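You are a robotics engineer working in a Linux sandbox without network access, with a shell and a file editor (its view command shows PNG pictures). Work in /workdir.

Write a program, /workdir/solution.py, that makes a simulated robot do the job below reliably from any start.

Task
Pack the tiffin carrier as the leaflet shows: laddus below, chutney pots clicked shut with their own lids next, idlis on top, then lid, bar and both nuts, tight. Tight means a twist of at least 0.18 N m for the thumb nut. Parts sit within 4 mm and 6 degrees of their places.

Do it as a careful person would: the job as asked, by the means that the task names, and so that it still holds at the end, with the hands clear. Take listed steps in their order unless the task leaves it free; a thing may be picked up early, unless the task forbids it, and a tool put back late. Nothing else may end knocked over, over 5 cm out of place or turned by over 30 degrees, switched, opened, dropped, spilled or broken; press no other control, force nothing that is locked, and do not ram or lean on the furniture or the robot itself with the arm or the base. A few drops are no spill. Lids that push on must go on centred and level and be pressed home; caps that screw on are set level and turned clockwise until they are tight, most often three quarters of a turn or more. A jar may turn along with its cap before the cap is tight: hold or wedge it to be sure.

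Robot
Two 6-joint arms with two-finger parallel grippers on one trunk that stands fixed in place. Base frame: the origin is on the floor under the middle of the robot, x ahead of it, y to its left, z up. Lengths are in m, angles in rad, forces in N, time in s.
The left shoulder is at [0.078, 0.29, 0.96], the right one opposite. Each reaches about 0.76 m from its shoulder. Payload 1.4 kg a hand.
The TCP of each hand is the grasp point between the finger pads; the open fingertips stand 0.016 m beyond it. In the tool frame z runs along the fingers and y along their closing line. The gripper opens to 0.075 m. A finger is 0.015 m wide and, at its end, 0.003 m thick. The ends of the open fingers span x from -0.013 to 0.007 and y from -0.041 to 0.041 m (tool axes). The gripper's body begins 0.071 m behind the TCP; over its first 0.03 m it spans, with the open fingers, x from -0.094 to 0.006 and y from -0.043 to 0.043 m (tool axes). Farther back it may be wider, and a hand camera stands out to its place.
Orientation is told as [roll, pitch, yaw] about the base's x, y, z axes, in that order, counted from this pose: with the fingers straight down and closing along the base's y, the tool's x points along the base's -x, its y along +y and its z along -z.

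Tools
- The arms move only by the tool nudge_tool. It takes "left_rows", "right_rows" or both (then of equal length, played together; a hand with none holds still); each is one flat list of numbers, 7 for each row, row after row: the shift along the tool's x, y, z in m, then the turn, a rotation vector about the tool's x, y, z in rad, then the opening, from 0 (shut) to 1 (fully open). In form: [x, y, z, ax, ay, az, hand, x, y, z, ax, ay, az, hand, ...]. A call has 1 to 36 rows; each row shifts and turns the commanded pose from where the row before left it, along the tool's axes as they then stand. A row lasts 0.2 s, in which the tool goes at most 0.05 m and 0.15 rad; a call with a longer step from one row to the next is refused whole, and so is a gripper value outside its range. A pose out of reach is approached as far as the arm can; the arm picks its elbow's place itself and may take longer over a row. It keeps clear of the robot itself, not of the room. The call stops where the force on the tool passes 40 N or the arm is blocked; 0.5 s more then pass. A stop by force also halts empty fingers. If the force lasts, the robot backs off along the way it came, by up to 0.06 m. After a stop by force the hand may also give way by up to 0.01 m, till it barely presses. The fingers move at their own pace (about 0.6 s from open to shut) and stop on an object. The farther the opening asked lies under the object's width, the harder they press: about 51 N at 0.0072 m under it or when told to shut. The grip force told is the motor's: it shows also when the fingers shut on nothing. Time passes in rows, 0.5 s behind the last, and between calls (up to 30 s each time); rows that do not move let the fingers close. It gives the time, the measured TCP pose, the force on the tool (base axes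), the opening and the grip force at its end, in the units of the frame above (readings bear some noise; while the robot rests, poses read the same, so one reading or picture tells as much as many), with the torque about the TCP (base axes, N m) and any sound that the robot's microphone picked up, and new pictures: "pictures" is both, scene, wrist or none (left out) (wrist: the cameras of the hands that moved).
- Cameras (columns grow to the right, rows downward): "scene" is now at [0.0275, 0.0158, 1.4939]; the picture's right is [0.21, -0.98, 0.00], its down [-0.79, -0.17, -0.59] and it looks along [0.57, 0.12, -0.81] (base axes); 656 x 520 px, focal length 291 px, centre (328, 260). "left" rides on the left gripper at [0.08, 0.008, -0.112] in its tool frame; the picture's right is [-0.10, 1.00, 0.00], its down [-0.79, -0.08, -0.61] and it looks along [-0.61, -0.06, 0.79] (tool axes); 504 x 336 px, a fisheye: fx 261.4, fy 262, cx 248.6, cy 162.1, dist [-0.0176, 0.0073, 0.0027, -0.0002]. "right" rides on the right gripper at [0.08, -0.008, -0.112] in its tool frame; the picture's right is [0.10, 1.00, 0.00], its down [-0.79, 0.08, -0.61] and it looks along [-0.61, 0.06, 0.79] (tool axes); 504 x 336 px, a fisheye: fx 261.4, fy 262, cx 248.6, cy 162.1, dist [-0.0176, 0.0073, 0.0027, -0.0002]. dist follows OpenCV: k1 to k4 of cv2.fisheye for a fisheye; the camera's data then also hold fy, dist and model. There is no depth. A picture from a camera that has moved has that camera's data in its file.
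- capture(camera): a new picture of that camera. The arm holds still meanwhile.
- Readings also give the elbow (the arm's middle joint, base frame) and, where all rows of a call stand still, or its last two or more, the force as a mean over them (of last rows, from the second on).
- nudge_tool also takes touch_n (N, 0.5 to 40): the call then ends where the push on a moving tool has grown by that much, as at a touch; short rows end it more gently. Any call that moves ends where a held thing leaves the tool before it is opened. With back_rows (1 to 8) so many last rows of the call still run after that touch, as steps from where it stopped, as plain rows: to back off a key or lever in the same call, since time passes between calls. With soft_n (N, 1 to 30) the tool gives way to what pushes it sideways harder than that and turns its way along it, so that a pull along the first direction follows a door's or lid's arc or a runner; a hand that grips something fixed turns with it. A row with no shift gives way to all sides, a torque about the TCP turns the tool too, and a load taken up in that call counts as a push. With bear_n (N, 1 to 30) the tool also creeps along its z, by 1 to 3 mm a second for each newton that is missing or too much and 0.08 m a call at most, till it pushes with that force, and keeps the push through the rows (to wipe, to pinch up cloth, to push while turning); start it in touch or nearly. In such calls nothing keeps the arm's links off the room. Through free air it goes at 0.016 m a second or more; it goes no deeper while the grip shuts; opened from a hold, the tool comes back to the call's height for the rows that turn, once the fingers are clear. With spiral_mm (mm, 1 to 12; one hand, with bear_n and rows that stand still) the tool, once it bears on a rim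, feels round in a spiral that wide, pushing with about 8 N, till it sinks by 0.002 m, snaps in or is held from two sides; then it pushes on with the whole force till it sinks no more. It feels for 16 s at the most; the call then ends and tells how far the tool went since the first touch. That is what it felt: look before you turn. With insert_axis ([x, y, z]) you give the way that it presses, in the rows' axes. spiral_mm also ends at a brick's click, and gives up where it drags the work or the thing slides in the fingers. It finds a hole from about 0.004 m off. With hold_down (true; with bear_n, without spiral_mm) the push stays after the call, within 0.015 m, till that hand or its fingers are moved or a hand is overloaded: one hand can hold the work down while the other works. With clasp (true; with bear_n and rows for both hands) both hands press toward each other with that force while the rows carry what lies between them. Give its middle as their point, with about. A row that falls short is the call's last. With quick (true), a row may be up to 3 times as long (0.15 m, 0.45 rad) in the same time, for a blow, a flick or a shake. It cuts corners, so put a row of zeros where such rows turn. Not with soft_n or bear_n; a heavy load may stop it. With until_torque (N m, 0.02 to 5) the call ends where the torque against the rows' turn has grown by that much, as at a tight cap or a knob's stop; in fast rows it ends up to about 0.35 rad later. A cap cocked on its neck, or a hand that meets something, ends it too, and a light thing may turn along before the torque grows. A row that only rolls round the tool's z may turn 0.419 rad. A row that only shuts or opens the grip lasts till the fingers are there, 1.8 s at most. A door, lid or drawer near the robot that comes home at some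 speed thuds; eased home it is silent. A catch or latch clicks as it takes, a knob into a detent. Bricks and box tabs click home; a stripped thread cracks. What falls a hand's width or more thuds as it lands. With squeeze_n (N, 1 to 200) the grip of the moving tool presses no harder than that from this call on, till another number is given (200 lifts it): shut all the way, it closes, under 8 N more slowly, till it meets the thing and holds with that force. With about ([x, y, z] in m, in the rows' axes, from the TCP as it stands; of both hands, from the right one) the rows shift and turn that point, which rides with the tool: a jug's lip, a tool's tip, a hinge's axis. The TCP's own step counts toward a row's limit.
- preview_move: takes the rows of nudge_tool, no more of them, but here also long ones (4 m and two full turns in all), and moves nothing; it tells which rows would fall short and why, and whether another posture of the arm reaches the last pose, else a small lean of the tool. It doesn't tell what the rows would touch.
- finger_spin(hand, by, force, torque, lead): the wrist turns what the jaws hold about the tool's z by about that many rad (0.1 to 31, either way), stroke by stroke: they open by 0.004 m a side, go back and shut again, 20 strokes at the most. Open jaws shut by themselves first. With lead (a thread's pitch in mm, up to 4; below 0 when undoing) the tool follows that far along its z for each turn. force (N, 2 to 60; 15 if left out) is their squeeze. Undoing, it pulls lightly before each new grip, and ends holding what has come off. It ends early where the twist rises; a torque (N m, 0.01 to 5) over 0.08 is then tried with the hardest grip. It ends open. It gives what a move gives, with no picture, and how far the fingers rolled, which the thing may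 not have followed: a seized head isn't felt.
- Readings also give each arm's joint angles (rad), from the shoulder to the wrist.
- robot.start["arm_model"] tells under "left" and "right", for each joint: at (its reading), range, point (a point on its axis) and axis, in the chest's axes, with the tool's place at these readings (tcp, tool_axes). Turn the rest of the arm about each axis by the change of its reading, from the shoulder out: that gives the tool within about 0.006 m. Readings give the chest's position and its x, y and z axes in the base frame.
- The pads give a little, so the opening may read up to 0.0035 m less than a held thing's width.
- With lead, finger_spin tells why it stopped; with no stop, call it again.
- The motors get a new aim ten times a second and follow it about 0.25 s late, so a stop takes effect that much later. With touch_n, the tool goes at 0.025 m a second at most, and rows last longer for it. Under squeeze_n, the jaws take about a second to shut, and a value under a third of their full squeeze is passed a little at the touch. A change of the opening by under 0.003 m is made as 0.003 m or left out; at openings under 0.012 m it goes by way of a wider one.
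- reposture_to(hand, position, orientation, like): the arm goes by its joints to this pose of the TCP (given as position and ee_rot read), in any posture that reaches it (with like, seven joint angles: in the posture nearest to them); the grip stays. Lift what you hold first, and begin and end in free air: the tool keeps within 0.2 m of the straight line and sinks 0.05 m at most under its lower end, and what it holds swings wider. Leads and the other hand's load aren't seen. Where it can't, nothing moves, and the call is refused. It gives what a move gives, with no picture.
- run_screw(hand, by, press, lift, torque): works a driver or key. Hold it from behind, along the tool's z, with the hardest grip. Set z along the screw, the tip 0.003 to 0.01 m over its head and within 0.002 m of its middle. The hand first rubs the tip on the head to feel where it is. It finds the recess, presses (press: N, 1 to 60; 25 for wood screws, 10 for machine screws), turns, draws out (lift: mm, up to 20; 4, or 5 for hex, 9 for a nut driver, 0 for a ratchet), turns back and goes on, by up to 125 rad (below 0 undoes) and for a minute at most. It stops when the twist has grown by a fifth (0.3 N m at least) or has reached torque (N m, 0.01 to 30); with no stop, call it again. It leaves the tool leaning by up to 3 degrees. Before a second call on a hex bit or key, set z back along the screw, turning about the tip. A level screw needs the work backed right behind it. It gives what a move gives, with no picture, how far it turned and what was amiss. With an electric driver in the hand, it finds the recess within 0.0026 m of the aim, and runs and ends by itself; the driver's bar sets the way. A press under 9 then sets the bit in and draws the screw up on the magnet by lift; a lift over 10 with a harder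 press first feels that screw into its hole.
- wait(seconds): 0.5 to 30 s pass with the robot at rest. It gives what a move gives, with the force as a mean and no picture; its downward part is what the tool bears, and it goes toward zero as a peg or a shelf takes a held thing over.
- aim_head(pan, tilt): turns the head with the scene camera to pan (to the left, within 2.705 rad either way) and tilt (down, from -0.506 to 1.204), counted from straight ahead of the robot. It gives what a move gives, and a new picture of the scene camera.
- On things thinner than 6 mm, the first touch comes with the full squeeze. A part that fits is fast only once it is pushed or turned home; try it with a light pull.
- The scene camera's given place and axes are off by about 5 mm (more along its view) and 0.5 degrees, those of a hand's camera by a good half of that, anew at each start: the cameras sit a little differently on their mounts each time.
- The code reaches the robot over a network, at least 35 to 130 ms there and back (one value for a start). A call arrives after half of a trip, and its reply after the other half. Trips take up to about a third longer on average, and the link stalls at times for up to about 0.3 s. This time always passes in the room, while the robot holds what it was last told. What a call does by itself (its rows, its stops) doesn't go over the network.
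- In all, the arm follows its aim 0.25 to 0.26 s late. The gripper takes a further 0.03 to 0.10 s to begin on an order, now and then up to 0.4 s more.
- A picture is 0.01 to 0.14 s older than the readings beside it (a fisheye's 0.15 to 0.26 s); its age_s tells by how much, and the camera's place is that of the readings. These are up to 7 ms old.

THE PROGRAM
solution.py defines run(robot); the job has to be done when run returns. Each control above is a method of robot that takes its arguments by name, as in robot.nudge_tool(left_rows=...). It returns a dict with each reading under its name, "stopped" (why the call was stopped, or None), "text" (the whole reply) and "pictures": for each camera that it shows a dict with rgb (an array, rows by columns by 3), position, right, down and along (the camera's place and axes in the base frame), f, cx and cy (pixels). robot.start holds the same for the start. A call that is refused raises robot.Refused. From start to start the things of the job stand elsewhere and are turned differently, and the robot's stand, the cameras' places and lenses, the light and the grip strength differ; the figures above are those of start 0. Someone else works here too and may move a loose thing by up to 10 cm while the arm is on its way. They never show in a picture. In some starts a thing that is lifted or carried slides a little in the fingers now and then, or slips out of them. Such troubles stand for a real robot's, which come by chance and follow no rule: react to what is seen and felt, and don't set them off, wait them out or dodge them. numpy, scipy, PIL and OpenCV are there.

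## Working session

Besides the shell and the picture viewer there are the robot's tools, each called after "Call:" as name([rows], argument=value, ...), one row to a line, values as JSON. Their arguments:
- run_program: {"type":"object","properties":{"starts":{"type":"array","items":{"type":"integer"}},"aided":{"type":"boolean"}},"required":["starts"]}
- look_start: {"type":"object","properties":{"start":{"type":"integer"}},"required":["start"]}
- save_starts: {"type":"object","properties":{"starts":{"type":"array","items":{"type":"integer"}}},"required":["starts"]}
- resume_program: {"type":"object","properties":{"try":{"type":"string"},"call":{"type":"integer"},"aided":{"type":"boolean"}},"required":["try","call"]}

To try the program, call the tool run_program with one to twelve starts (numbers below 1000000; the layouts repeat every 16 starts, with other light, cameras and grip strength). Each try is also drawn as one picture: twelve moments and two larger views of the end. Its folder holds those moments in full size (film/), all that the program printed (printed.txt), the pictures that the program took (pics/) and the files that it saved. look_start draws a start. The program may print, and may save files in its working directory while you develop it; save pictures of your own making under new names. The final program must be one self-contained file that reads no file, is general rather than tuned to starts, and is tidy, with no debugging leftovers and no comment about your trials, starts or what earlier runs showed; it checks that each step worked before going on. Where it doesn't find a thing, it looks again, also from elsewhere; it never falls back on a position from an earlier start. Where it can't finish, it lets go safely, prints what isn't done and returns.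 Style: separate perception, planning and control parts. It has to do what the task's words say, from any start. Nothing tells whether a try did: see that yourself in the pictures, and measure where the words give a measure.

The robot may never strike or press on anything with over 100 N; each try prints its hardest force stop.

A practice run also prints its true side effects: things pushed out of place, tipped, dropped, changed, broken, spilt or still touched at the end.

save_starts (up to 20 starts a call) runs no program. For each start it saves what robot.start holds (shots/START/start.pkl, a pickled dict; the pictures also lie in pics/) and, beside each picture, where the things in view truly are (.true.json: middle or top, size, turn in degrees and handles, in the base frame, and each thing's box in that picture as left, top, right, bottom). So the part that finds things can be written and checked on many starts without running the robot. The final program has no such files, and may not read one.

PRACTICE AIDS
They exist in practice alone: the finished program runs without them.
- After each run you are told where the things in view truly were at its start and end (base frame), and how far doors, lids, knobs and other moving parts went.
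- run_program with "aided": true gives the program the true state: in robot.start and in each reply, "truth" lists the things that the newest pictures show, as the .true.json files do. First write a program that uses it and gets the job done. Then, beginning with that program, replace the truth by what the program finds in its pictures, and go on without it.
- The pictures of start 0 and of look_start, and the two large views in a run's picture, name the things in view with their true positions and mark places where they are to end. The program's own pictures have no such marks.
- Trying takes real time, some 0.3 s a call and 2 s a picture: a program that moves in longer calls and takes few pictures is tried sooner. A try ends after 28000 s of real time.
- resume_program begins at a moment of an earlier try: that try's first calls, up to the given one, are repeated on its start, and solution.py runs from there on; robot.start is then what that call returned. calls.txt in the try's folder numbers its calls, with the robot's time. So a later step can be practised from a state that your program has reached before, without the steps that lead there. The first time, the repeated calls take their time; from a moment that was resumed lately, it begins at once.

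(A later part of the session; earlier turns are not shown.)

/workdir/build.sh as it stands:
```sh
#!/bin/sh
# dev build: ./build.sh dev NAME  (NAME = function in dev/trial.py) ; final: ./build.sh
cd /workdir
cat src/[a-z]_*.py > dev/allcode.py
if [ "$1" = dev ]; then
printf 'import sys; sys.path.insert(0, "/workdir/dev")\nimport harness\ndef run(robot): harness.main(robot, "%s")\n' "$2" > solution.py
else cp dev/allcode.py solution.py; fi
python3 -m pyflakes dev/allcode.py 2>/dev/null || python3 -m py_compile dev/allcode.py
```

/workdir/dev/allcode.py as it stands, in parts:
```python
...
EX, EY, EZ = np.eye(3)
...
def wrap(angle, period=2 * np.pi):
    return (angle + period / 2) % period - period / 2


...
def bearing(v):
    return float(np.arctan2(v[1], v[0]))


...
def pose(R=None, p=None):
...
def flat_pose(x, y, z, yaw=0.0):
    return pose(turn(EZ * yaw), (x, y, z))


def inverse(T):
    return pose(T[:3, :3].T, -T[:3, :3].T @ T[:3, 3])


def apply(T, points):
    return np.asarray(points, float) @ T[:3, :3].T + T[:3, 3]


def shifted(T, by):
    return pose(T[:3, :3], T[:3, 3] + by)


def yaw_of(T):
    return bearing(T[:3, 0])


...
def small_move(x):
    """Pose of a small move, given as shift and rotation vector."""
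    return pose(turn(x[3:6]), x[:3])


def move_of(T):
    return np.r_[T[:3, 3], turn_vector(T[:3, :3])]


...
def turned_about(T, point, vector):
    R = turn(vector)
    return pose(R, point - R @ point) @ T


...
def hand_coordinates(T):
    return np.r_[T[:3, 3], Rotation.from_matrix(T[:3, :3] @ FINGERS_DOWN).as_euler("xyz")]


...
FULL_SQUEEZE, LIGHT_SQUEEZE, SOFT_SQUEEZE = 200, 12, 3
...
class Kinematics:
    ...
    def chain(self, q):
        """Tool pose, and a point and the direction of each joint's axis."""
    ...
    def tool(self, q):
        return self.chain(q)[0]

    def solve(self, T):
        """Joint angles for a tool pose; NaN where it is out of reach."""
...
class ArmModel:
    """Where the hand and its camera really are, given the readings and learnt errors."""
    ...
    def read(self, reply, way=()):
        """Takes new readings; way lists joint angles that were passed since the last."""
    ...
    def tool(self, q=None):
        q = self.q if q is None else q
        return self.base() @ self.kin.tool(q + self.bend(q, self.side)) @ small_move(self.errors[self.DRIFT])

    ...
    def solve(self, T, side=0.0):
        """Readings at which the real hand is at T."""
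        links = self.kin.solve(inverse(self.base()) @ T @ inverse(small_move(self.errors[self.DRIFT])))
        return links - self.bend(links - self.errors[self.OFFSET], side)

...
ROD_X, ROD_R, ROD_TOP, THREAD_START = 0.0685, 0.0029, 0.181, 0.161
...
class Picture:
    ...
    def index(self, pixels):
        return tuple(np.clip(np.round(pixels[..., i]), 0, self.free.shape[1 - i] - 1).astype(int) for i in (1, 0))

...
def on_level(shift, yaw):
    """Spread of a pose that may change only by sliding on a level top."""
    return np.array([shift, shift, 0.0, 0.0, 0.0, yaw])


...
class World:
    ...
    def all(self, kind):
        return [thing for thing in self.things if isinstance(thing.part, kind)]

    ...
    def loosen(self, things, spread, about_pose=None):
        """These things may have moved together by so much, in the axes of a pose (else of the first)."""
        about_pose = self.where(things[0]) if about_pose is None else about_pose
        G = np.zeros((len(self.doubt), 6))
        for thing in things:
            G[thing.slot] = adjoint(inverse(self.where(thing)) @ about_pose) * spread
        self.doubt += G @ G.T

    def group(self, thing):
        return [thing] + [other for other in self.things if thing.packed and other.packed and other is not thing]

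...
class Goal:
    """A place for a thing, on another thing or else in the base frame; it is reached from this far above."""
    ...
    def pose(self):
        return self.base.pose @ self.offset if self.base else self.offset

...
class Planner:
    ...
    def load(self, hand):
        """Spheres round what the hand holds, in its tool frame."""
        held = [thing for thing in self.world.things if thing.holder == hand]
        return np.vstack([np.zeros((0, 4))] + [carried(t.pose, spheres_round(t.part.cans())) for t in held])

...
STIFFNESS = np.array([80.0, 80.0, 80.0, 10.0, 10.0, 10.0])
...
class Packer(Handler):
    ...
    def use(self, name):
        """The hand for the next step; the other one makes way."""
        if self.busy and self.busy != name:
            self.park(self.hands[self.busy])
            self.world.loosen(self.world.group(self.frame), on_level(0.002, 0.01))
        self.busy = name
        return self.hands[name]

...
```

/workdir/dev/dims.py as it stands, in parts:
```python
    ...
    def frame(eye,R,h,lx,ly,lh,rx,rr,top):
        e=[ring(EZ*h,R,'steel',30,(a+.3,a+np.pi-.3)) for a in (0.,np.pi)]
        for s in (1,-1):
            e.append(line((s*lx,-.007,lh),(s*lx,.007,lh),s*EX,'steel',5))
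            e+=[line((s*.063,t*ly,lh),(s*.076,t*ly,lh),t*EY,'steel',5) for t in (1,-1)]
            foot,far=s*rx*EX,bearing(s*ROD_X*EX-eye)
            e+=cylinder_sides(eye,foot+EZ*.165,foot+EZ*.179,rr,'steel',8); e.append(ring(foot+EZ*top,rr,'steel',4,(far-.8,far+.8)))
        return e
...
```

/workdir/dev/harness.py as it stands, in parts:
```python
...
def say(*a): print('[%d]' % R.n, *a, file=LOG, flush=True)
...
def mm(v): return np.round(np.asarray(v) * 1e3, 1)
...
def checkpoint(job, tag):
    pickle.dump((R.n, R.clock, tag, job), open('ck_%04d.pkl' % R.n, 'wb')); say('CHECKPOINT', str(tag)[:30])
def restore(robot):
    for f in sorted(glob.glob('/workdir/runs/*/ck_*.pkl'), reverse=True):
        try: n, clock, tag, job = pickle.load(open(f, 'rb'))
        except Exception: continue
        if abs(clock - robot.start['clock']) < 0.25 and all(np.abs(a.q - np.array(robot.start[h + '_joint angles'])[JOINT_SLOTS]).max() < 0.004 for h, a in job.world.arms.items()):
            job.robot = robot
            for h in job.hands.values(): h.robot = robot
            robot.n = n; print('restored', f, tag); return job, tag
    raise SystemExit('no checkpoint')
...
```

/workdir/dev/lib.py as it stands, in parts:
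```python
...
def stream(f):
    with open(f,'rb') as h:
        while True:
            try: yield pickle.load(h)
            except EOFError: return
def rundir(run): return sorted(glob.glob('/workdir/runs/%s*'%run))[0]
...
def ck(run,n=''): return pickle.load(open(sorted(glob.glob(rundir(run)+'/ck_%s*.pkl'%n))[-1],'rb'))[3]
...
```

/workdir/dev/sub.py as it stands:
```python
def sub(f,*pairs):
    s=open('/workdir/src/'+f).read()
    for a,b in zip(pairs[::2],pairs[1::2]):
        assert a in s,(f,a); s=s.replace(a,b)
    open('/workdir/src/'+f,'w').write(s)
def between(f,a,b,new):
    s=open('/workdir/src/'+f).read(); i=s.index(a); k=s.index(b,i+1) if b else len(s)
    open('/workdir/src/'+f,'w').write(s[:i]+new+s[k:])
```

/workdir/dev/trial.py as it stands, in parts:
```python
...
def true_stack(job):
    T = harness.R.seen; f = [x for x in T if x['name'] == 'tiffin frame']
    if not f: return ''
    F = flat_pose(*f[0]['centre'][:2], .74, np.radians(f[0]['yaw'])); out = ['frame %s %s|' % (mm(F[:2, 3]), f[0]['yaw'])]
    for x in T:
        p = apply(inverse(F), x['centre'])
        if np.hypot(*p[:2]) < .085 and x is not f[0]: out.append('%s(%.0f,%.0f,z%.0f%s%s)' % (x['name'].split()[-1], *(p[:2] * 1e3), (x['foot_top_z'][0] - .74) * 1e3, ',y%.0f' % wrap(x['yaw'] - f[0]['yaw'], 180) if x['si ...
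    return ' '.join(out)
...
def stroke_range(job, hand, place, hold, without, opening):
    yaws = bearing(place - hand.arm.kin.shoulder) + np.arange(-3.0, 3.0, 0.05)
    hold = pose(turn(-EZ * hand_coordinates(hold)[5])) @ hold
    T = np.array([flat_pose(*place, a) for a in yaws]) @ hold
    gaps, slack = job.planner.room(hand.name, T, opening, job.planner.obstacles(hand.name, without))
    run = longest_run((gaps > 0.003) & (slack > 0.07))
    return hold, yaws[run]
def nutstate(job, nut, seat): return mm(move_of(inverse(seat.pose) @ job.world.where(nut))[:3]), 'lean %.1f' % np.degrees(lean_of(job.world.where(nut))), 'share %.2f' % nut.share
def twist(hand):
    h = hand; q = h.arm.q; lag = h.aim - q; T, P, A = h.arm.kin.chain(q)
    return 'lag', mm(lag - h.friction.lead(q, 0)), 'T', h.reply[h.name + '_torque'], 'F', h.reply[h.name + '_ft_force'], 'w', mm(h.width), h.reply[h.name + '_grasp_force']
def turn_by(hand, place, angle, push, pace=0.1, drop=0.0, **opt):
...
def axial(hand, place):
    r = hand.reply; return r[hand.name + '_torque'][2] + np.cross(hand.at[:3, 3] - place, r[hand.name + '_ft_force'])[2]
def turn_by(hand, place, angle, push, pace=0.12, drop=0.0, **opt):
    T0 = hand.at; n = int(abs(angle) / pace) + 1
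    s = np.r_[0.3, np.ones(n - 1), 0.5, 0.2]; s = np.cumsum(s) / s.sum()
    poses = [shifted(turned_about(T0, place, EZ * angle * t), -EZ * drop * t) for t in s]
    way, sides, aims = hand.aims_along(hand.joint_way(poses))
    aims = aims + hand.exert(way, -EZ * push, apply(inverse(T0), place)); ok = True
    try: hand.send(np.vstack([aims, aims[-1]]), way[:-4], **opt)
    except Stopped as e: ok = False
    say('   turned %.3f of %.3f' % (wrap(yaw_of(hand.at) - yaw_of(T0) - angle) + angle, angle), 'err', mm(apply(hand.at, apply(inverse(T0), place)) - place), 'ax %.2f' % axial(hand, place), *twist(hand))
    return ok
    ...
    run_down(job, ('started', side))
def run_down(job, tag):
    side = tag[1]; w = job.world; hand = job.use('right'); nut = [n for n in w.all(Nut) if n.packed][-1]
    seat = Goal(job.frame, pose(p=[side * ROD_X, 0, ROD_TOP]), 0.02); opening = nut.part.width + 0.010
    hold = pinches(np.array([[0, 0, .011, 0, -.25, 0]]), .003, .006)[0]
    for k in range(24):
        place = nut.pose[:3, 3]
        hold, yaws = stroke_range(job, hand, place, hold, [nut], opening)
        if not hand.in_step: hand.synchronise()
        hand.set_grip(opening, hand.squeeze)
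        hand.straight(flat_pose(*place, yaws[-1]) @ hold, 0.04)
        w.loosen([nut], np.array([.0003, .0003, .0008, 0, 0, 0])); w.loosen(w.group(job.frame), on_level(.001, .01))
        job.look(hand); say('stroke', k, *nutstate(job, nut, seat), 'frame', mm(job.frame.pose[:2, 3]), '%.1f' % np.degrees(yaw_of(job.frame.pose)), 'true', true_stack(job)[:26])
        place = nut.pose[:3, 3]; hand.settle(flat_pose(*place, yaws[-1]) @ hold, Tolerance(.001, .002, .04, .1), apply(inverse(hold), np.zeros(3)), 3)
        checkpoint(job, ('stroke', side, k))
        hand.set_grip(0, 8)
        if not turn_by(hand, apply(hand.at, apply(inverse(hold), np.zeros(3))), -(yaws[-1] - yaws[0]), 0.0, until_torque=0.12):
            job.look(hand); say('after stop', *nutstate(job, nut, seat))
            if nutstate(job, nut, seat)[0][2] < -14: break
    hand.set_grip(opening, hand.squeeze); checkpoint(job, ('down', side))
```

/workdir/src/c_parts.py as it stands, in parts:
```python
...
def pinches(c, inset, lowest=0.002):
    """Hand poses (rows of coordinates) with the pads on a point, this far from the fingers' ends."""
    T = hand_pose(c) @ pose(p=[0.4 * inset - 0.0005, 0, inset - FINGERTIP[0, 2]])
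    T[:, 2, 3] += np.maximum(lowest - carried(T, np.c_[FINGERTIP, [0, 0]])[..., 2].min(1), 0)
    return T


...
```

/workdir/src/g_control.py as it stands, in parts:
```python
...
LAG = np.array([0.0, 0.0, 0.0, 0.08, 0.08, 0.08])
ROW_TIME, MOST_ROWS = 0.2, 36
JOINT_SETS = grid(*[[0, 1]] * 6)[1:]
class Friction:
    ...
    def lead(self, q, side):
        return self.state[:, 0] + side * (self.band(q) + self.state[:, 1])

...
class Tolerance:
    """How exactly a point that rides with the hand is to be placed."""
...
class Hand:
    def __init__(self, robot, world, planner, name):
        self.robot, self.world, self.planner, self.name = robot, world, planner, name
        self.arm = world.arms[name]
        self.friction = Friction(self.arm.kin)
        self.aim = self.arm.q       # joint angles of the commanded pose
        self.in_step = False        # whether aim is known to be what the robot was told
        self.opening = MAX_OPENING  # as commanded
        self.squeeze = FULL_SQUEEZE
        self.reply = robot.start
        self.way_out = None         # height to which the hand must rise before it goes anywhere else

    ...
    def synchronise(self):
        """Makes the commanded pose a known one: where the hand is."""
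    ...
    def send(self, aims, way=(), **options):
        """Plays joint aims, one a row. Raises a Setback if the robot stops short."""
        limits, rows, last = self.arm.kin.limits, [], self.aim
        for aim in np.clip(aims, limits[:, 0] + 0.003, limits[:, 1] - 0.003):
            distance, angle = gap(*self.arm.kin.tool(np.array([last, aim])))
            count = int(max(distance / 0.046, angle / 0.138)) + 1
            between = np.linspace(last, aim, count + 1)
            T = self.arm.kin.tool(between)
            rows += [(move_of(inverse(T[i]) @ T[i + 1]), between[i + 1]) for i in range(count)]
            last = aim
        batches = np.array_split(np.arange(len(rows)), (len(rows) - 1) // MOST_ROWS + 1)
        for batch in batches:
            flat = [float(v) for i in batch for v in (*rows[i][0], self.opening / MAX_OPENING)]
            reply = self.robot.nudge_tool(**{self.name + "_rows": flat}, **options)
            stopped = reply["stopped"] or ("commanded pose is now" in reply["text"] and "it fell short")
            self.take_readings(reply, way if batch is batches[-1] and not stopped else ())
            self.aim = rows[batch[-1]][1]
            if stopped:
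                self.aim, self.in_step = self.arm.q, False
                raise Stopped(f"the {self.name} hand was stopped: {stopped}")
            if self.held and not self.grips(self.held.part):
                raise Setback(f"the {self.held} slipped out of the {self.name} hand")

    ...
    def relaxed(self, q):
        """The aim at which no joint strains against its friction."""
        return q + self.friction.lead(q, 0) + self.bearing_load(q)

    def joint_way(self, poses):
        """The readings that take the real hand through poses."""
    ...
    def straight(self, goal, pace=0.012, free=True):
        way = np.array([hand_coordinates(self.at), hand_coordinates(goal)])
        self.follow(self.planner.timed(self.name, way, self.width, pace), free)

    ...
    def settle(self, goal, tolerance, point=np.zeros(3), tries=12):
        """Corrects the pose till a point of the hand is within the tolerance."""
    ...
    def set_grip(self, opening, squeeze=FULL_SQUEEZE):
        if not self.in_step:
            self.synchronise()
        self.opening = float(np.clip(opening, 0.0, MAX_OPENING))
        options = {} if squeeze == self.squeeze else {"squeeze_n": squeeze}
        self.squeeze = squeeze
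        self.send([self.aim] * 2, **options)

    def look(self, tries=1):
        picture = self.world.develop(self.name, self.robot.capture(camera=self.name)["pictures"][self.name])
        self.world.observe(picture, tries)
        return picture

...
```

```bash
cd /workdir; cut -c1-210 runs/019_start2/log.txt | grep -v -E "pulse \[|CHECKP|look r|settle" | sed 's/  */ /g' | head -120
```

```text
[507] move r 22 [ 630. -286. 799.] err [ 0.3 -1.1 -3.1] 0.2deg dq [-2. 8. -3. -2. -3. -4.] bend 0.65 F [12.0, -0.4, 0.6] w 39.5
[509] move r 7 [ 630. -285. 770.] err [ 0.6 -0.7 2.6] 0.5deg dq [ -1. -10. 12. -9. -1. -4.] bend 0.72 F [-12.7, 0.6, -0.9] w 39.5
[514] move r 7 [ 628. -285. 797.] err [-0.1 -0. -1.4] 0.2deg dq [-0. 4. -4. 2. -1. -1.] bend 0.67 F [-2.8, -0.3, -1.3] w 24.4
[515] nut in hand [ 4.5 0.1 23.2] tilt 0.50 w 24.4
[515] range [-97.4 212.6]
[516] move r 29 [419. -76. 963.] err [ 0.7 -0. -0.6] 0.4deg dq [ -1. -6. 13. -14. -2. 2.] bend 0.78 F [-8.8, -2.9, -5.7] w 24.4
[518] move r 5 [419. -76. 951.] err [0.6 0. 2.9] 0.2deg dq [ -0. 0. -12. 9. 0. 0.] bend 0.85 F [7.5, 3.7, 2.8] w 24.4
[523] before dip [0.2 0.3 3.2] lean 0.1 share 0.93
[524] move r 10 [419. -76. 935.] err [0.5 1. 4.5] 0.8deg dq [ 1. -12. 1. -3. -2. -1.] bend 0.85 F [-4.6, -1.8, -2.2] w 24.4
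[524] dip [-0.2 -0. -8.4] lean 1.6 share 0.93
[525] seen [-0.5 0.5 -8.1] lean 1.4 share 0.83
[526] turned -2.987 of -3.000 err [ 0.9 -1.2 -1.1] ax 0.15 lag [ 9. 39.7 -8.2 15.8 -1.8 22.3] T [-0.08, 0.25, 0.08] F [-6.0, -9.0, -1.3] w 24.2 51.3
[526] turn [ 1. 0.4 -9.2] lean 1.3 share 0.83
[529] seen [ 0.5 0.5 -8. ] lean 0.2 share 0.96
[535] move r 168 [418. -70. 935.] err [-0.3 2.6 -1.4] 0.3deg dq [ 6. 4. -0. -6. 2. 11.] bend 0.87 F [2.3, 1.8, -0.1] w 35.3
[536] stroke 0 [ 0.8 0.2 -8. ] lean 0.3 share 0.78 frame [369.1 -19.5] -47.3 true frame [370. -20.] -47.0| t
[541] turned -3.698 of -3.700 err [-1.1 -1.1 -1.3] ax 0.14 lag [ 4.1 27.2 -7.8 3. -37. 9.3] T [0.01, -0.23, 0.09] F [-9.6, -10.6, -0.2] w 25.2 10.2
[548] move r 187 [415. -71. 936.] err [-4.5 2.7 -0.2] 0.8deg dq [15. 2. -1. 8. 8. 16.] bend 0.87 F [1.7, -0.5, -1.2] w 35.2
[549] stroke 1 [ 0.7 0.1 -8.4] lean 0.3 share 0.62 frame [368.9 -19.3] -47.2 true frame [370. -20.] -47.0| t
[554] turned -3.708 of -3.700 err [ 1.4 -4.6 -1. ] ax 0.09 lag [ 0.6 28.6 -10.4 1.5 -64.8 -1.8] T [-0.03, -0.13, 0.09] F [-7.2, -10.8, 0.0] w 25.2 10.1
[561] move r 187 [415. -66. 937.] err [-4. 6.8 0.7] 0.3deg dq [19. 3. -8. 3. 1. 17.] bend 0.86 F [-1.1, -0.5, -1.7] w 35.2
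[562] stroke 2 [ 0.8 -0. -8.8] lean 0.5 share 0.64 frame [369.2 -20.1] -47.4 true frame [370. -20.] -47.0| t
[567] turned -3.712 of -3.700 err [ 0.7 -3.7 -0.7] ax 0.11 lag [ 0.4 29.1 -8.7 0.1 -58.9 -3.1] T [-0.04, -0.1, 0.1] F [-7.5, -10.3, 0.1] w 24.8 8.4
[574] move r 188 [415. -72. 939.] err [-3.9 2.3 3.2] 1.2deg dq [ 16. 6. -21. 26. 14. 9.] bend 0.85 F [1.9, 0.0, -0.5] w 35.8
[575] stroke 3 [ 0.7 -0.1 -9.1] lean 0.5 share 0.60 frame [369.8 -19.5] -47.6 true frame [370. -20.] -47.0| t
[580] turned -3.714 of -3.700 err [ 1.2 -3. -0.5] ax 0.16 lag [ 0.8 22.7 1. -6.7 -46.3 -3.2] T [-0.04, -0.02, 0.14] F [-6.9, -9.9, 0.4] w 24.8 9.9
[587] move r 188 [414. -69. 941.] err [-5.3 4.3 5.3] 0.7deg dq [ 16. 3. -26. 31. 2. 10.] bend 0.84 F [-3.4, -0.9, -2.4] w 35.8
[588] stroke 4 [ 0.8 0. -9.6] lean 0.5 share 0.70 frame [369.8 -21.1] -48.0 true frame [370. -20.] -48.0| t
[592] turned -3.714 of -3.700 err [ 0.3 -4.9 1.4] ax 0.10 lag [ 2.4 24.8 5.7 -18.2 -44.8 0.1] T [0.02, -0.09, 0.09] F [-8.8, -9.3, -4.8] w 24.6 9.3
[599] move r 187 [414. -71. 938.] err [-4.6 4.3 3.5] 1.1deg dq [ 15. -0. -13. 20. 1. -4.] bend 0.87 F [-3.6, -2.2, -2.4] w 35.6
[600] stroke 5 [ 0.6 0.4 -9.7] lean 0.5 share 0.62 frame [368.4 -22. ] -48.7 true frame [369. -21.] -49.0| t
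[605] turned -3.761 of -3.750 err [ 0.9 -3.4 -0.2] ax 0.13 lag [ 3.3 21. 7.8 -13.7 -51.3 3.3] T [-0.03, -0.08, 0.12] F [-6.4, -8.3, 0.1] w 25.0 6.7
[606] >> nudge_tool None ["right hand out of reach, approached as far as the arm can: row 1 (row 1: the arm can't take that pose from this posture; short by 0.0 m and 0.052 rad)"]
[612] move r 192 [412. -71. 940.] err [-5.3 5. 5.4] 2.8deg dq [ 36. -24. 18. -13. 45. 32.] bend 0.91 F [-2.9, -2.0, -3.8] w 35.9
[613] stroke 6 [ 0.8 0.4 -10.2] lean 0.5 share 0.60 frame [368.6 -21.2] -49.0 true frame [369. -21.] -49.0| t
[618] turned -3.811 of -3.800 err [-2. -6.9 6.6] ax 0.15 lag [-21. -23.4 23.8 -31.2 -85. -16.6] T [0.03, -0.07, 0.13] F [10.7, 3.9, 1.3] w 24.7 8.9
[625] move r 184 [412. -70. 940.] err [-5.9 5.9 5.4] 2.6deg dq [ 36. -17. 8. -2. 40. 25.] bend 0.90 F [-5.4, -4.0, -4.4] w 35.8
[626] stroke 7 [ 0.9 0.1 -10.8] lean 0.5 share 0.74 frame [368.6 -22.7] -50.9 true frame [368. -23.] -51.0| t
[632] turned -3.813 of -3.800 err [-2. -3.5 6.1] ax 0.10 lag [-21.8 -28.9 31.1 -28.7 -65.1 -13.8] T [-0.03, 0.11, 0.11] F [12.3, 4.4, 1.5] w 24.8 9.1
[639] move r 196 [411. -74. 942.] err [-4.5 4.8 8.7] 2.4deg dq [ 31. -14. -11. 14. 36. 16.] bend 0.91 F [-3.7, -3.5, -2.9] w 35.8
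[640] stroke 8 [ 0.9 0.3 -10.9] lean 0.5 share 0.17 frame [368. -23.] -52.0 true frame [368. -23.] -52.0| t
[644] >> nudge_tool stopped in row 19 (right hand): the held thing left the tool; the commanded pose is now the measured one ['stopped in row 19 (right hand): the held thing left the tool; the commanded pose
[644] turned -2.207 of -3.900 err [ 2.5 1.9 13.6] ax -0.00 lag [-5.9 -6.2 -9.5 20.9 17.4 26.5] T [-0.01, 0.01, 0.0] F [0.8, 0.5, 1.2] w 12.0 0.0
[645] after stop [ 0. -0.4 -12.6] lean 0.5 share 0.62
[646] >> reposture_to stopped (right hand): the held thing left the tool; the commanded pose is now the measured one ['stopped (right hand): the held thing left the tool; the commanded pose is now the measur
[651] move r 109 [410. -74. 919.] err [ -3.1 6.3 -12.9] 2.9deg dq [ 6. 19. 21. -21. -22. -40.] bend 0.96 F [2.1, 1.2, 0.8] w 35.0
[652] stroke 9 [ 0.2 -0.5 -13. ] lean 0.5 share 0.64 frame [368. -23.5] -52.2 true frame [368. -24.] -52.0| t
[658] turned -3.888 of -3.900 err [ 1. -5.9 -1.8] ax 0.09 lag [ -7.2 38. -22.7 14.2 -34.2 41.9] T [0.02, -0.2, 0.11] F [-10.2, -7.9, 0.7] w 24.8 10.0
[659] >> nudge_tool None ["right hand out of reach, approached as far as the arm can: row 1 (row 1: the arm can't take that pose from this posture; short by 0.0 m and 0.052 rad)"]
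[665] move r 195 [411. -74. 922.] err [-2. 6.7 -9.2] 3.6deg dq [ 26. -7. 48. -50. 27. -30.] bend 1.00 F [-3.2, -1.8, -3.8] w 35.8
[666] stroke 10 [ 0.1 -0.1 -13.8] lean 0.4 share 0.63 frame [366.9 -23.4] -51.7 true frame [368. -24.] -52.0| t
[671] >> nudge_tool stopped in row 14 (right hand): the torque grew by the amount asked; the commanded pose is now the measured one ['stopped in row 14 (right hand): the torque grew by the amount asked; the 
[671] turned -1.451 of -3.900 err [ 7.6 1.7 -0.9] ax -0.15 lag [-5.9 -5.6 -1.9 13.3 17.4 18.8] T [0.01, -0.07, -0.15] F [0.1, 0.7, 0.6] w 25.4 8.5
[672] after stop [ 0.1 0.1 -13.9] lean 0.4 share 0.45
[677] move r 72 [412. -76. 922.] err [-0.8 4.2 -8.7] 2.0deg dq [ 2. 12. 15. -19. -15. -29.] bend 0.96 F [-3.2, -2.4, -2.9] w 35.4
[678] stroke 11 [ 0.4 -0. -13.7] lean 0.4 share 0.71 frame [367.7 -23.5] -52.0 true frame [368. -24.] -52.0| t
[683] >> nudge_tool stopped in row 5 (right hand): the torque grew by the amount asked; the commanded pose is now the measured one ['stopped in row 5 (right hand): the torque grew by the amount asked; the co
[683] turned -6.704 of -3.900 err [-0.6 2.1 0.1] ax -0.14 lag [-5.9 -1.8 1.9 9.5 17.4 15. ] T [-0.05, 0.05, -0.14] F [0.2, 0.6, 0.2] w 25.0 8.4
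[684] after stop [ 0.9 0. -13. ] lean 0.4 share 0.83
[687] move r 23 [413. -74. 925.] err [-1.2 6.4 -6.4] 2.2deg dq [ 3. 9. 10. -17. -24. -27.] bend 0.96 F [-3.3, -0.7, -2.0] w 35.9
[688] stroke 12 [ 1. 0. -13.2] lean 0.4 share 0.65 frame [368. -23.6] -51.8 true frame [368. -24.] -52.0| t
[692] >> nudge_tool stopped in row 3 (right hand): the torque grew by the amount asked; the commanded pose is now the measured one ['stopped in row 3 (right hand): the torque grew by the amount asked; the co
[692] turned -6.385 of -3.900 err [-1.2 0.7 -0.2] ax -0.21 lag [-5.9 1.2 4.9 6.5 13.4 12.1] T [0.1, 0.03, -0.2] F [-4.1, -2.0, -0.4] w 25.2 10.2
[693] after stop [ 1. -0.1 -13.2] lean 0.4 share 0.62
[696] move r 6 [413. -75. 930.] err [-0.6 4.9 -2. ] 1.6deg dq [ 2. 8. -4. -2. -19. -18.] bend 0.94 F [-3.1, -1.9, -2.0] w 35.3
[697] stroke 13 [ 1. -0. -13.2] lean 0.4 share 0.71 frame [367.1 -23.4] -51.1 true frame [368. -24.] -52.0| t
[701] >> nudge_tool stopped in row 3 (right hand): the torque grew by the amount asked; the commanded pose is now the measured one ['stopped in row 3 (right hand): the torque grew by the amount asked; the co
[701] turned -6.381 of -3.900 err [-0.4 -0.2 -0. ] ax -0.20 lag [-5.9 3.2 3.7 5.9 11. 10. ] T [0.18, 0.0, -0.19] F [-1.4, -2.1, 0.1] w 25.1 11.6
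[702] after stop [ 1.1 -0. -13.1] lean 0.4 share 0.69
[705] move r 7 [414. -75. 930.] err [-0.7 4.9 -1.2] 1.5deg dq [ 2. 5. -4. -2. -19. -16.] bend 0.94 F [-1.7, -1.0, -0.9] w 35.9
[706] stroke 14 [ 1.1 0. -13.1] lean 0.4 share 0.74 frame [367.4 -23.3] -51.3 true frame [368. -24.] -52.0| t
[710] >> nudge_tool stopped in row 3 (right hand): the torque grew by the amount asked; the commanded pose is now the measured one ['stopped in row 3 (right hand): the torque grew by the amount asked; the co
[710] turned -6.377 of -3.900 err [-0.2 -0.4 -0. ] ax -0.18 lag [-5.9 4.3 2.8 5.4 9.1 8.2] T [0.07, 0.02, -0.17] F [-2.7, -1.9, -1.0] w 24.8 9.4
[711] after stop [ 1.1 0.2 -13.1] lean 0.4 share 0.66
[714] move r 7 [414. -76. 930.] err [-0.4 4.4 -1.3] 1.2deg dq [ 4. 4. -2. -5. -12. -13.] bend 0.94 F [-1.9, -1.6, -1.5] w 35.8
[715] stroke 15 [ 1. 0.2 -13. ] lean 0.4 share 0.66 frame [367.4 -23.4] -51.3 true frame [368. -24.] -52.0| t
[720] >> nudge_tool stopped in row 3 (right hand): the torque grew by the amount asked; the commanded pose is now the measured one ['stopped in row 3 (right hand): the torque grew by the amount asked; the co
[720] turned -6.403 of -3.900 err [ 0.6 -0.8 -0. ] ax -0.18 lag [-5.9 5.2 2.4 4.5 7.5 6.6] T [0.08, 0.03, -0.17] F [-1.9, -0.3, 0.9] w 24.8 10.1
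[721] after stop [ 1.1 0.3 -12.9] lean 0.4 share 0.68
[724] move r 9 [414. -77. 932.] err [-1.2 3.5 -0.2] 1.0deg dq [ 4. -0. 0. -2. -11. -9.] bend 0.94 F [-2.4, -2.8, -2.7] w 35.8
[725] stroke 16 [ 1.1 0.3 -13.1] lean 0.4 share 0.74 frame [367.6 -23.2] -51.5 true frame [368. -24.] -52.0| t
[730] >> nudge_tool stopped in row 19 (right hand): the held thing left the tool; the commanded pose is now the measured one ['stopped in row 19 (right hand): the held thing left the tool; the commanded pose
[730] turned -2.206 of -3.900 err [16.7 4.1 3.3] ax 0.01 lag [-5.9 5.2 2.5 4. 5.9 5. ] T [-0.09, 0.03, 0.01] F [0.1, 0.4, 0.1] w 0.0 8.5
[731] after stop [ 1.3 0.4 -13. ] lean 0.3 share 0.71
[737] move r 111 [409. -78. 933.] err [-0.7 4.2 1.1] 0.9deg dq [ 6. 6. -14. 7. -8. -8.] bend 0.95 F [-0.2, 0.1, -0.7] w 35.0
[738] stroke 17 [ 1.2 0.2 -13.2] lean 0.4 share 0.74 frame [367.4 -24.7] -53.8 true frame [368. -25.] -54.0| t
[743] >> nudge_tool stopped in row 4 (right hand): the torque grew by the amount asked; the commanded pose is now the measured one ['stopped in row 4 (right hand): the torque grew by the amount asked; the co
[743] turned -6.524 of -3.900 err [ 0.5 -0.4 -0. ] ax -0.13 lag [-5.9 5.2 2.5 7.3 2.4 1.5] T [0.11, -0.01, -0.13] F [0.1, 0.5, 0.9] w 25.0 9.6
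[744] after stop [ 1.3 0.2 -12.9] lean 0.4 share 0.82
[747] move r 15 [413. -81. 931.] err [ 0.1 3.1 -0.9] 0.5deg dq [ 6. 6. -6. -1. -2. -4.] bend 0.96 F [-0.3, -1.2, -0.3] w 35.9
[748] stroke 18 [ 1.3 0.1 -12.8] lean 0.4 share 0.73 frame [368. -24.9] -53.8 true frame [368. -25.] -54.0| t
[753] >> nudge_tool stopped in row 3 (right hand): the torque grew by the amount asked; the commanded pose is now the measured one ['stopped in row 3 (right hand): the torque grew by the amount asked; the co
[753] turned -6.509 of -3.900 err [-0.5 0.3 0. ] ax -0.15 lag [-5.9 5.2 2.5 7.1 2.4 0.2] T [0.08, 0.01, -0.14] F [-2.7, -1.7, -0.2] w 24.8 9.4
[754] after stop [ 1.4 0.2 -12.5] lean 0.4 share 0.79
[757] move r 14 [413. -81. 932.] err [ 0.3 2.7 -0.7] 0.6deg dq [ 4. -2. 6. -12. -3. -3.] bend 0.97 F [0.3, 0.3, 0.0] w 35.8
[758] stroke 19 [ 1.5 0.2 -12.4] lean 0.5 share 0.78 frame [368.1 -25. ] -53.7 true frame [368. -25.] -54.0| t
[763] >> nudge_tool stopped in row 4 (right hand): the torque grew by the amount asked; the commanded pose is now the measured one ['stopped in row 4 (right hand): the torque grew by the amount asked; the co
[763] turned -6.534 of -3.900 err [-0.5 -0.1 0.1] ax -0.15 lag [-5.9 4.1 5.4 4.9 1.5 -0.6] T [0.07, -0.09, -0.13] F [-4.7, -2.1, -1.1] w 25.0 8.7
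[764] after stop [ 1.6 0.2 -12.2] lean 0.5 share 0.83
[767] move r 15 [414. -81. 932.] err [ 0.9 2.9 -0.1] 0.6deg dq [ 4. 0. -0. -9. -1. 0.] bend 0.96 F [2.8, 0.9, 0.9] w 35.8
[768] stroke 20 [ 1.6 0.3 -12.5] lean 0.5 share 0.74 frame [367.8 -24.7] -53.6 true frame [368. -25.] -54.0| t
[774] turned -3.889 of -3.900 err [-3.5 3.7 -0.3] ax 0.25 lag [ -0.8 33.5 -21.1 17.7 -16. 16.8] T [0.0, -0.09, 0.16] F [-8.0, -6.9, -0.2] w 25.0 5.3
[781] move r 197 [412. -80. 933.] err [-0.6 3.3 1.1] 0.5deg dq [ 7. -1. -3. -2. -1. -0.] bend 0.96 F [1.6, 0.7, -1.2] w 35.9
[782] stroke 21 [ 1.5 0.2 -12.7] lean 0.6 share 0.82 frame [368. -25.] -53.7 true frame [368. -25.] -54.0| t
[786] >> nudge_tool stopped in row 4 (right hand): the torque grew by the amount asked; the commanded pose is now the measured one ['stopped in row 4 (right hand): the torque grew by the amount asked; the co
[786] turned -6.578 of -3.900 err [ 0.5 -1. 0.1] ax -0.16 lag [-5.9 3.7 3.9 1.8 0.7 -0.7] T [0.03, 0.04, -0.14] F [-3.1, -2.1, -0.7] w 25.0 8.2
[787] after stop [ 1.5 0. -12.6] lean 0.5 share 0.90
[790] move r 18 [412. -82. 931.] err [-1.1 1.9 -1.3] 0.2deg dq [ 4. 2. 2. -3. -2. 1.] bend 0.97 F [-1.4, -0.7, -1.3] w 35.9
[791] stroke 22 [ 1.4 0.1 -12.8] lean 0.6 share 0.75 frame [368. -25.2] -53.6 true frame [368. -25.] -54.0| t
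[796] >> nudge_tool stopped in row 5 (right hand): the torque grew by the amount asked; the commanded pose is now the measured one ['stopped in row 5 (right hand): the torque grew by the amount asked; the co
[796] turned -6.648 of -3.900 err [-0.8 0.5 0.1] ax -0.14 lag [-5.9 4.3 4.7 0.9 0.7 -0.4] T [-0.02, -0.02, -0.13] F [-3.7, -1.9, 0.9] w 25.1 9.3
[797] after stop [ 1.5 0. -12.7] lean 0.6 share 0.86
[800] move r 20 [412. -83. 931.] err [-1.2 1.4 -0.5] 0.2deg dq [5. 1. 1. 0. 0. 1.] bend 0.97 F [-1.5, -0.9, -1.8] w 35.0
[801] stroke 23 [ 1.4 0.3 -13. ] lean 0.6 share 0.72 frame [367.8 -25. ] -53.8 true frame [368. -25.] -54.0| t
[806] >> nudge_tool stopped in row 4 (right hand): the torque grew by the amount asked; the commanded pose is now the measured one ['stopped in row 4 (right hand): the torque grew by the amount asked; the co
[806] turned -6.589 of -3.900 err [-1.6 1.2 0.1] ax -0.08 lag [-5.9 4.6 4.9 1. 0.9 -0. ] T [0.06, -0.04, -0.07] F [-2.4, -2.2, -0.4] w 24.8 8.1
[807] after stop [ 1.5 0.1 -12.7] lean 0.6 share 0.93
```

```bash
cd /workdir && sed -n '535,541p' runs/019_start2/calls.txt | cut -c1-300; cat > dev/q.py <<'E'
exec(open('/workdir/dev/lib.py').read())
run='019_start2'; st=pickle.load(open(rundir('017_start2')+'/start.pkl','rb')); arm=ArmModel(st,'right'); kin=arm.kin
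job=ck('017_start2'); a0=job.hands['right'].aim
H={'exact':lambda r:r,'r4':lambda r:np.round(r,4),'r5':lambda r:np.round(r,5)}
Ts={k:kin.tool(a0) for k in H}
for n,name,kw,r in stream(rundir(run)+'/calls.pkl'):
    if name!='nudge_tool': continue
    rows=np.reshape(kw['right_rows'],(-1,7))
    for k,f in H.items():
        for row in f(rows): Ts[k]=Ts[k]@small_move(row[:6])
    arm.read(r); q=arm.q; T,P,A=kin.chain(q)
    tau=(np.cross(T[:3,3]-P,r['right_ft_force'])*A).sum(1)+A@r['right_torque']
    true=q-tau/STIFFNESS
    if len(rows)<30 or n in (526,541,554): print(n,len(rows),*['%s %s'%(k,((kin.solve(Ts[k])-true)*1e3).round()) for k in ('exact','r4')])
    if n>600: break
E
python3 dev/q.py | awk 'NR%2==1' | head -40
```

```text
535 1131.4 s nudge_tool
536 1131.4 s capture
537 1132.8 s nudge_tool
538 1134.0 s nudge_tool
539 1135.2 s nudge_tool
540 1137.4 s nudge_tool
541 1150.0 s nudge_tool
507 25 exact [   2.  -33.  -41. -285.   17.  -24.] r4 [   1.  -32.  -43. -284.   17.  -25.]
510 3 exact [  6.  -3.  -3. -32.   2.   1.] r4 [  6.  -3.  -3. -32.   2.   1.]
513 2 exact [ 10.  17.  16. 120. -12.  15.] r4 [ 10.  18.  15. 120. -12.  15.]
518 8 exact [   2.  -13.  -24. -207.  -12.  -30.] r4 [   1.  -13.  -24. -207.  -12.  -31.]
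521 3 exact [ 7.  6. -1. 13. -1.  7.] r4 [ 6.  6. -1. 13. -2.  7.]
524 13 exact [10. 22. 14. 83.  2. 13.] r4 [ 9. 21. 14. 85.  2. 12.]
527 1 exact [ 8. 11.  1.  3. -4. -7.] r4 [ 8. 10.  0.  4. -4. -7.]
530 2 exact [   9.   -1.  -19. -111.    3.   18.] r4 [   8.   -2.  -20. -110.    3.   17.]
538 3 exact [ 4.  6. 11. 62. -9.  9.] r4 [ 9.  1. 17. 61. -9. 15.]
540 2 exact [ -3.   2.  -9. -77.   4. -18.] r4 [  3.  -3.  -3. -78.   4. -13.]
542 2 exact [  7.  43.  12. 132. -26. -16.] r4 [ 13.  39.  16. 133. -26. -11.]
551 3 exact [-14.   7.   2.  -2.  21. -11.] r4 [-0. -2.  9. -4. 18.  2.]
553 2 exact [ -8.  -3.  -1.  10.   1. -12.] r4 [  6. -13.   6.   8.  -1.   1.]
555 2 exact [-10.  52.  31. 240.   1. -60.] r4 [  3.  46.  32. 248.  -2. -46.]
564 3 exact [-12.   9.  16.  23.   6. -14.] r4 [ 1. -4. 27. 19.  4. -0.]
566 2 exact [-11.   4.  -5. -73.   2. -29.] r4 [  2.  -9.   6. -77.   0. -15.]
576 3 exact [-9.  6. 43. 64.  6. -3.] r4 [ 3. -6. 43. 74.  4.  8.]
578 3 exact [-6. 15. 36. 86. -0. -4.] r4 [ 6.  2. 36. 95. -2.  7.]
581 2 exact [  8.  26.  15.  31. -58. -27.] r4 [ 20.  16.  10.  48. -60. -16.]
590 3 exact [-10.  18.  52. 136.  -5.   3.] r4 [  2.   5.  41. 156.  -7.  15.]
593 2 exact [  7.  19.  12. -46. -43. -15.] r4 [ 19.   7.  -1. -20. -44.  -3.]
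```

```bash
cd /workdir
python3 - <<'E'
import sys; sys.path.insert(0,'/workdir/dev')
from sub import *
sub('g_control.py','''        self.in_step = False        # whether aim''','''        self.rounding = np.eye(4)   # by which the commanded pose differs from that of the aim
        self.in_step = False        # whether aim''',
'''        self.aim = self.arm.q
        try:''','''        self.aim, self.rounding = self.arm.q, np.eye(4)
        try:''',
'''            rows += [(move_of(inverse(T[i]) @ T[i + 1]), between[i + 1]) for i in range(count)]
''','''            for before, after, passed in zip(T, T[1:], between[1:]):
                row = np.round(move_of(inverse(before @ rounding) @ after), ROW_DIGITS)
                rounding = inverse(after) @ before @ rounding @ small_move(row)
                rows.append((row, passed, rounding))
''','limits, rows, last = self.arm.kin.limits, [], self.aim','limits, rows, last, rounding = self.arm.kin.limits, [], self.aim, self.rounding',
'self.aim = rows[batch[-1]][1]','self.aim, self.rounding = rows[batch[-1]][1:]','ROW_TIME, MOST_ROWS = 0.2, 36','ROW_TIME, MOST_ROWS, ROW_DIGITS = 0.2, 36, 4')
s=open('/workdir/dev/harness.py').read()
s=s.replace("for h in job.hands.values(): h.robot = robot","for h in job.hands.values(): h.robot = robot; h.__dict__.setdefault('rounding', np.eye(4))")
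open('/workdir/dev/harness.py','w').write(s)
s=open('/workdir/dev/trial.py').read()
s=s[:s.index('def run_down')]
s=s.replace("(slack > 0.07)","(slack > 0.15)").replace("wrap(yaw_of(hand.at) - yaw_of(T0) - angle) + angle","wrap(yaw_of(hand.at) - yaw_of(T0) - angle / 2) + angle / 2")
s+='''def run_down(job, tag):
    side = tag[1]; w = job.world; hand = job.use('right'); nut = [n for n in w.all(Nut) if n.packed][-1]
    seat = Goal(job.frame, pose(p=[side * ROD_X, 0, ROD_TOP]), 0.02); opening = nut.part.width + 0.012
    hold = pinches(np.array([[0, 0, .010, 0, -.25, 0]]), .003, .005)[0]; point = inverse(hold)[:3, 3]
    for k in range(16):
        place = nut.pose[:3, 3]
        hold, yaws = stroke_range(job, hand, place, hold, [nut], opening)
        if not hand.in_step: hand.synchronise()
        hand.set_grip(opening, hand.squeeze)
        back = wrap(yaws[-1] - hand_coordinates(hand.at)[5] - 1.5) + 1.5
        turn_by(hand, apply(hand.at, point), back, 0.0, 0.13)
        hand.straight(flat_pose(*place, yaws[-1]) @ hold, 0.04)
        w.loosen(w.group(job.frame), on_level(.001, .01))
        job.look(hand); say('stroke', k, *nutstate(job, nut, seat), 'frame', mm(job.frame.pose[:2, 3]), '%.1f' % np.degrees(yaw_of(job.frame.pose)), 'true', true_stack(job)[:26])
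        place = nut.pose[:3, 3]; hand.settle(flat_pose(*place, yaws[-1]) @ hold, Tolerance(.001, .002, .04, .1), point, 3)
        checkpoint(job, ('stroke', side, k))
        hand.set_grip(0, 12); place = apply(hand.at, point); total = yaws[-1] - yaws[0]; parts = 6 if k == 1 else 1
        if not all(turn_by(hand, place, -total / parts, 0.0, until_torque=0.12) for _ in range(parts)): break
        nut.pose = shifted(nut.pose, -EZ * 0.001 * total / 6.28)
    hand.set_grip(opening, hand.squeeze); job.look(hand); checkpoint(job, ('down', side)); tight(job, ('down', side))
def tight(job, tag):
    side = tag[1]; w = job.world; hand = job.use('right'); nut = [n for n in w.all(Nut) if n.packed][-1]
    hold = pinches(np.array([[0, 0, .010, 0, -.25, 0]]), .003, .005)[0]; point = inverse(hold)[:3, 3]
    place = nut.pose[:3, 3]; a = bearing(place - hand.arm.kin.shoulder) + 0.5
    turn_by(hand, apply(hand.at, point), wrap(a - hand_coordinates(hand.at)[5]), 0.0, 0.13)
    hand.straight(flat_pose(*place, a) @ hold, 0.04); job.look(hand); place = nut.pose[:3, 3]
    hand.settle(flat_pose(*place, a) @ hold, Tolerance(.001, .002, .04, .1), point, 3)
    for grip in (0, 1):
        if grip: hand.send([hand.relaxed(hand.arm.q)]); hand.set_grip(0, FULL_SQUEEZE)
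        T0 = hand.at; place = apply(T0, point); q0 = hand.arm.q; n = 36 if grip else 4
        way = hand.joint_way([turned_about(T0, place, -EZ * 0.02 * i) for i in range(1, n + 1)])
        for i in range(1, n + 1):
            q = way[i]; d = way[i] - way[i - 1]; sides = np.clip((q - way[0]) / 0.004, -1, 1)
            hand.send([q + hand.friction.lead(q, sides)] * 2)
            say('   cmd %.3f got %.3f' % (0.02 * i, -wrap(yaw_of(hand.at) - yaw_of(T0))), 'err', mm(apply(hand.at, point) - place), 'ax %.2f' % axial(hand, place), *twist(hand)[:6])
            if axial(hand, place) > 0.75: break
            if i % 6 == 0: job.look(hand); say(true_stack(job)[:26])
    hand.send([hand.relaxed(hand.arm.q)]); hand.set_grip(0.04); job.look(hand); say(true_stack(job)[:26])
'''
open('/workdir/dev/trial.py','w').write(s)
E
./build.sh dev nutB
```

```text
(no output)
```

Call:
resume_program(try="017_start2", call=506, aided=true)

```text
start 2: the program ran to its end; ended at 1501 s after 183 calls; force stops 0; side effects: none; picture: runs/020_start2/film.png
truly, at the start (base frame, m): tiffin frame middle [0.47, 0.076, 0.831], turned 45.0 degrees; divided tin middle [0.424, 0.318, 0.768], turned -50.0 degrees; pot tin middle [0.576, 0.462, 0.768], turned -40.0 degrees; divided tin middle [0.576, 0.318, 0.768], turned -48.0 degrees; tiffin lid middle [0.424, 0.462, 0.753], turned -42.0 degrees; laddu middle [0.382, -0.149, 0.763], turned -81.0 degrees; idli middle [0.454, -0.137, 0.755], turned -81.0 degrees; laddu middle [0.393, -0.22, 0.763], turned -81.0 degrees; idli middle [0.483, -0.22, 0.755], turned -85.0 degrees; laddu middle [0.405, -0.291, 0.763], turned -81.0 degrees; idli middle [0.477, -0.279, 0.755], turned -81.0 degrees; laddu middle [0.417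, -0.362, 0.763], turned -81.0 degrees; idli middle [0.489, -0.35, 0.755], turned -81.0 degrees; chutney pot middle [0.526, -0.125, 0.757], turned -81.0 degrees; chutney pot middle [0.561, -0.339, 0.757], turned -81.0 degrees; carrying bar middle [0.607, -0.171, 0.772], turned -81.0 degrees
truly, at the end (base frame, m): tiffin frame middle [0.369, -0.019, 0.831], turned -50.0 degrees; divided tin middle [0.369, -0.017, 0.773], turned -50.0 degrees; pot tin middle [0.368, -0.017, 0.818], turned -50.0 degrees; divided tin middle [0.368, -0.017, 0.864], turned -50.0 degrees; tiffin lid middle [0.369, -0.018, 0.898], turned -51.0 degrees; carrying bar middle [0.372, -0.019, 0.923], turned -50.0 degrees; thumb nut middle [0.414, -0.071, 0.915], turned 8.0 degrees; thumb nut middle [0.625, -0.335, 0.753], turned -81.0 degrees; purple parts tray middle [0.508, -0.238, 0.748], turned -81.0 degrees; purple parts tray middle [0.5, 0.39, 0.748], turned -90.0 degrees
restored /workdir/runs/017_start2/ck_0506.pkl 20
calls 689 clock 1500.8 real 676 cpu 11
```

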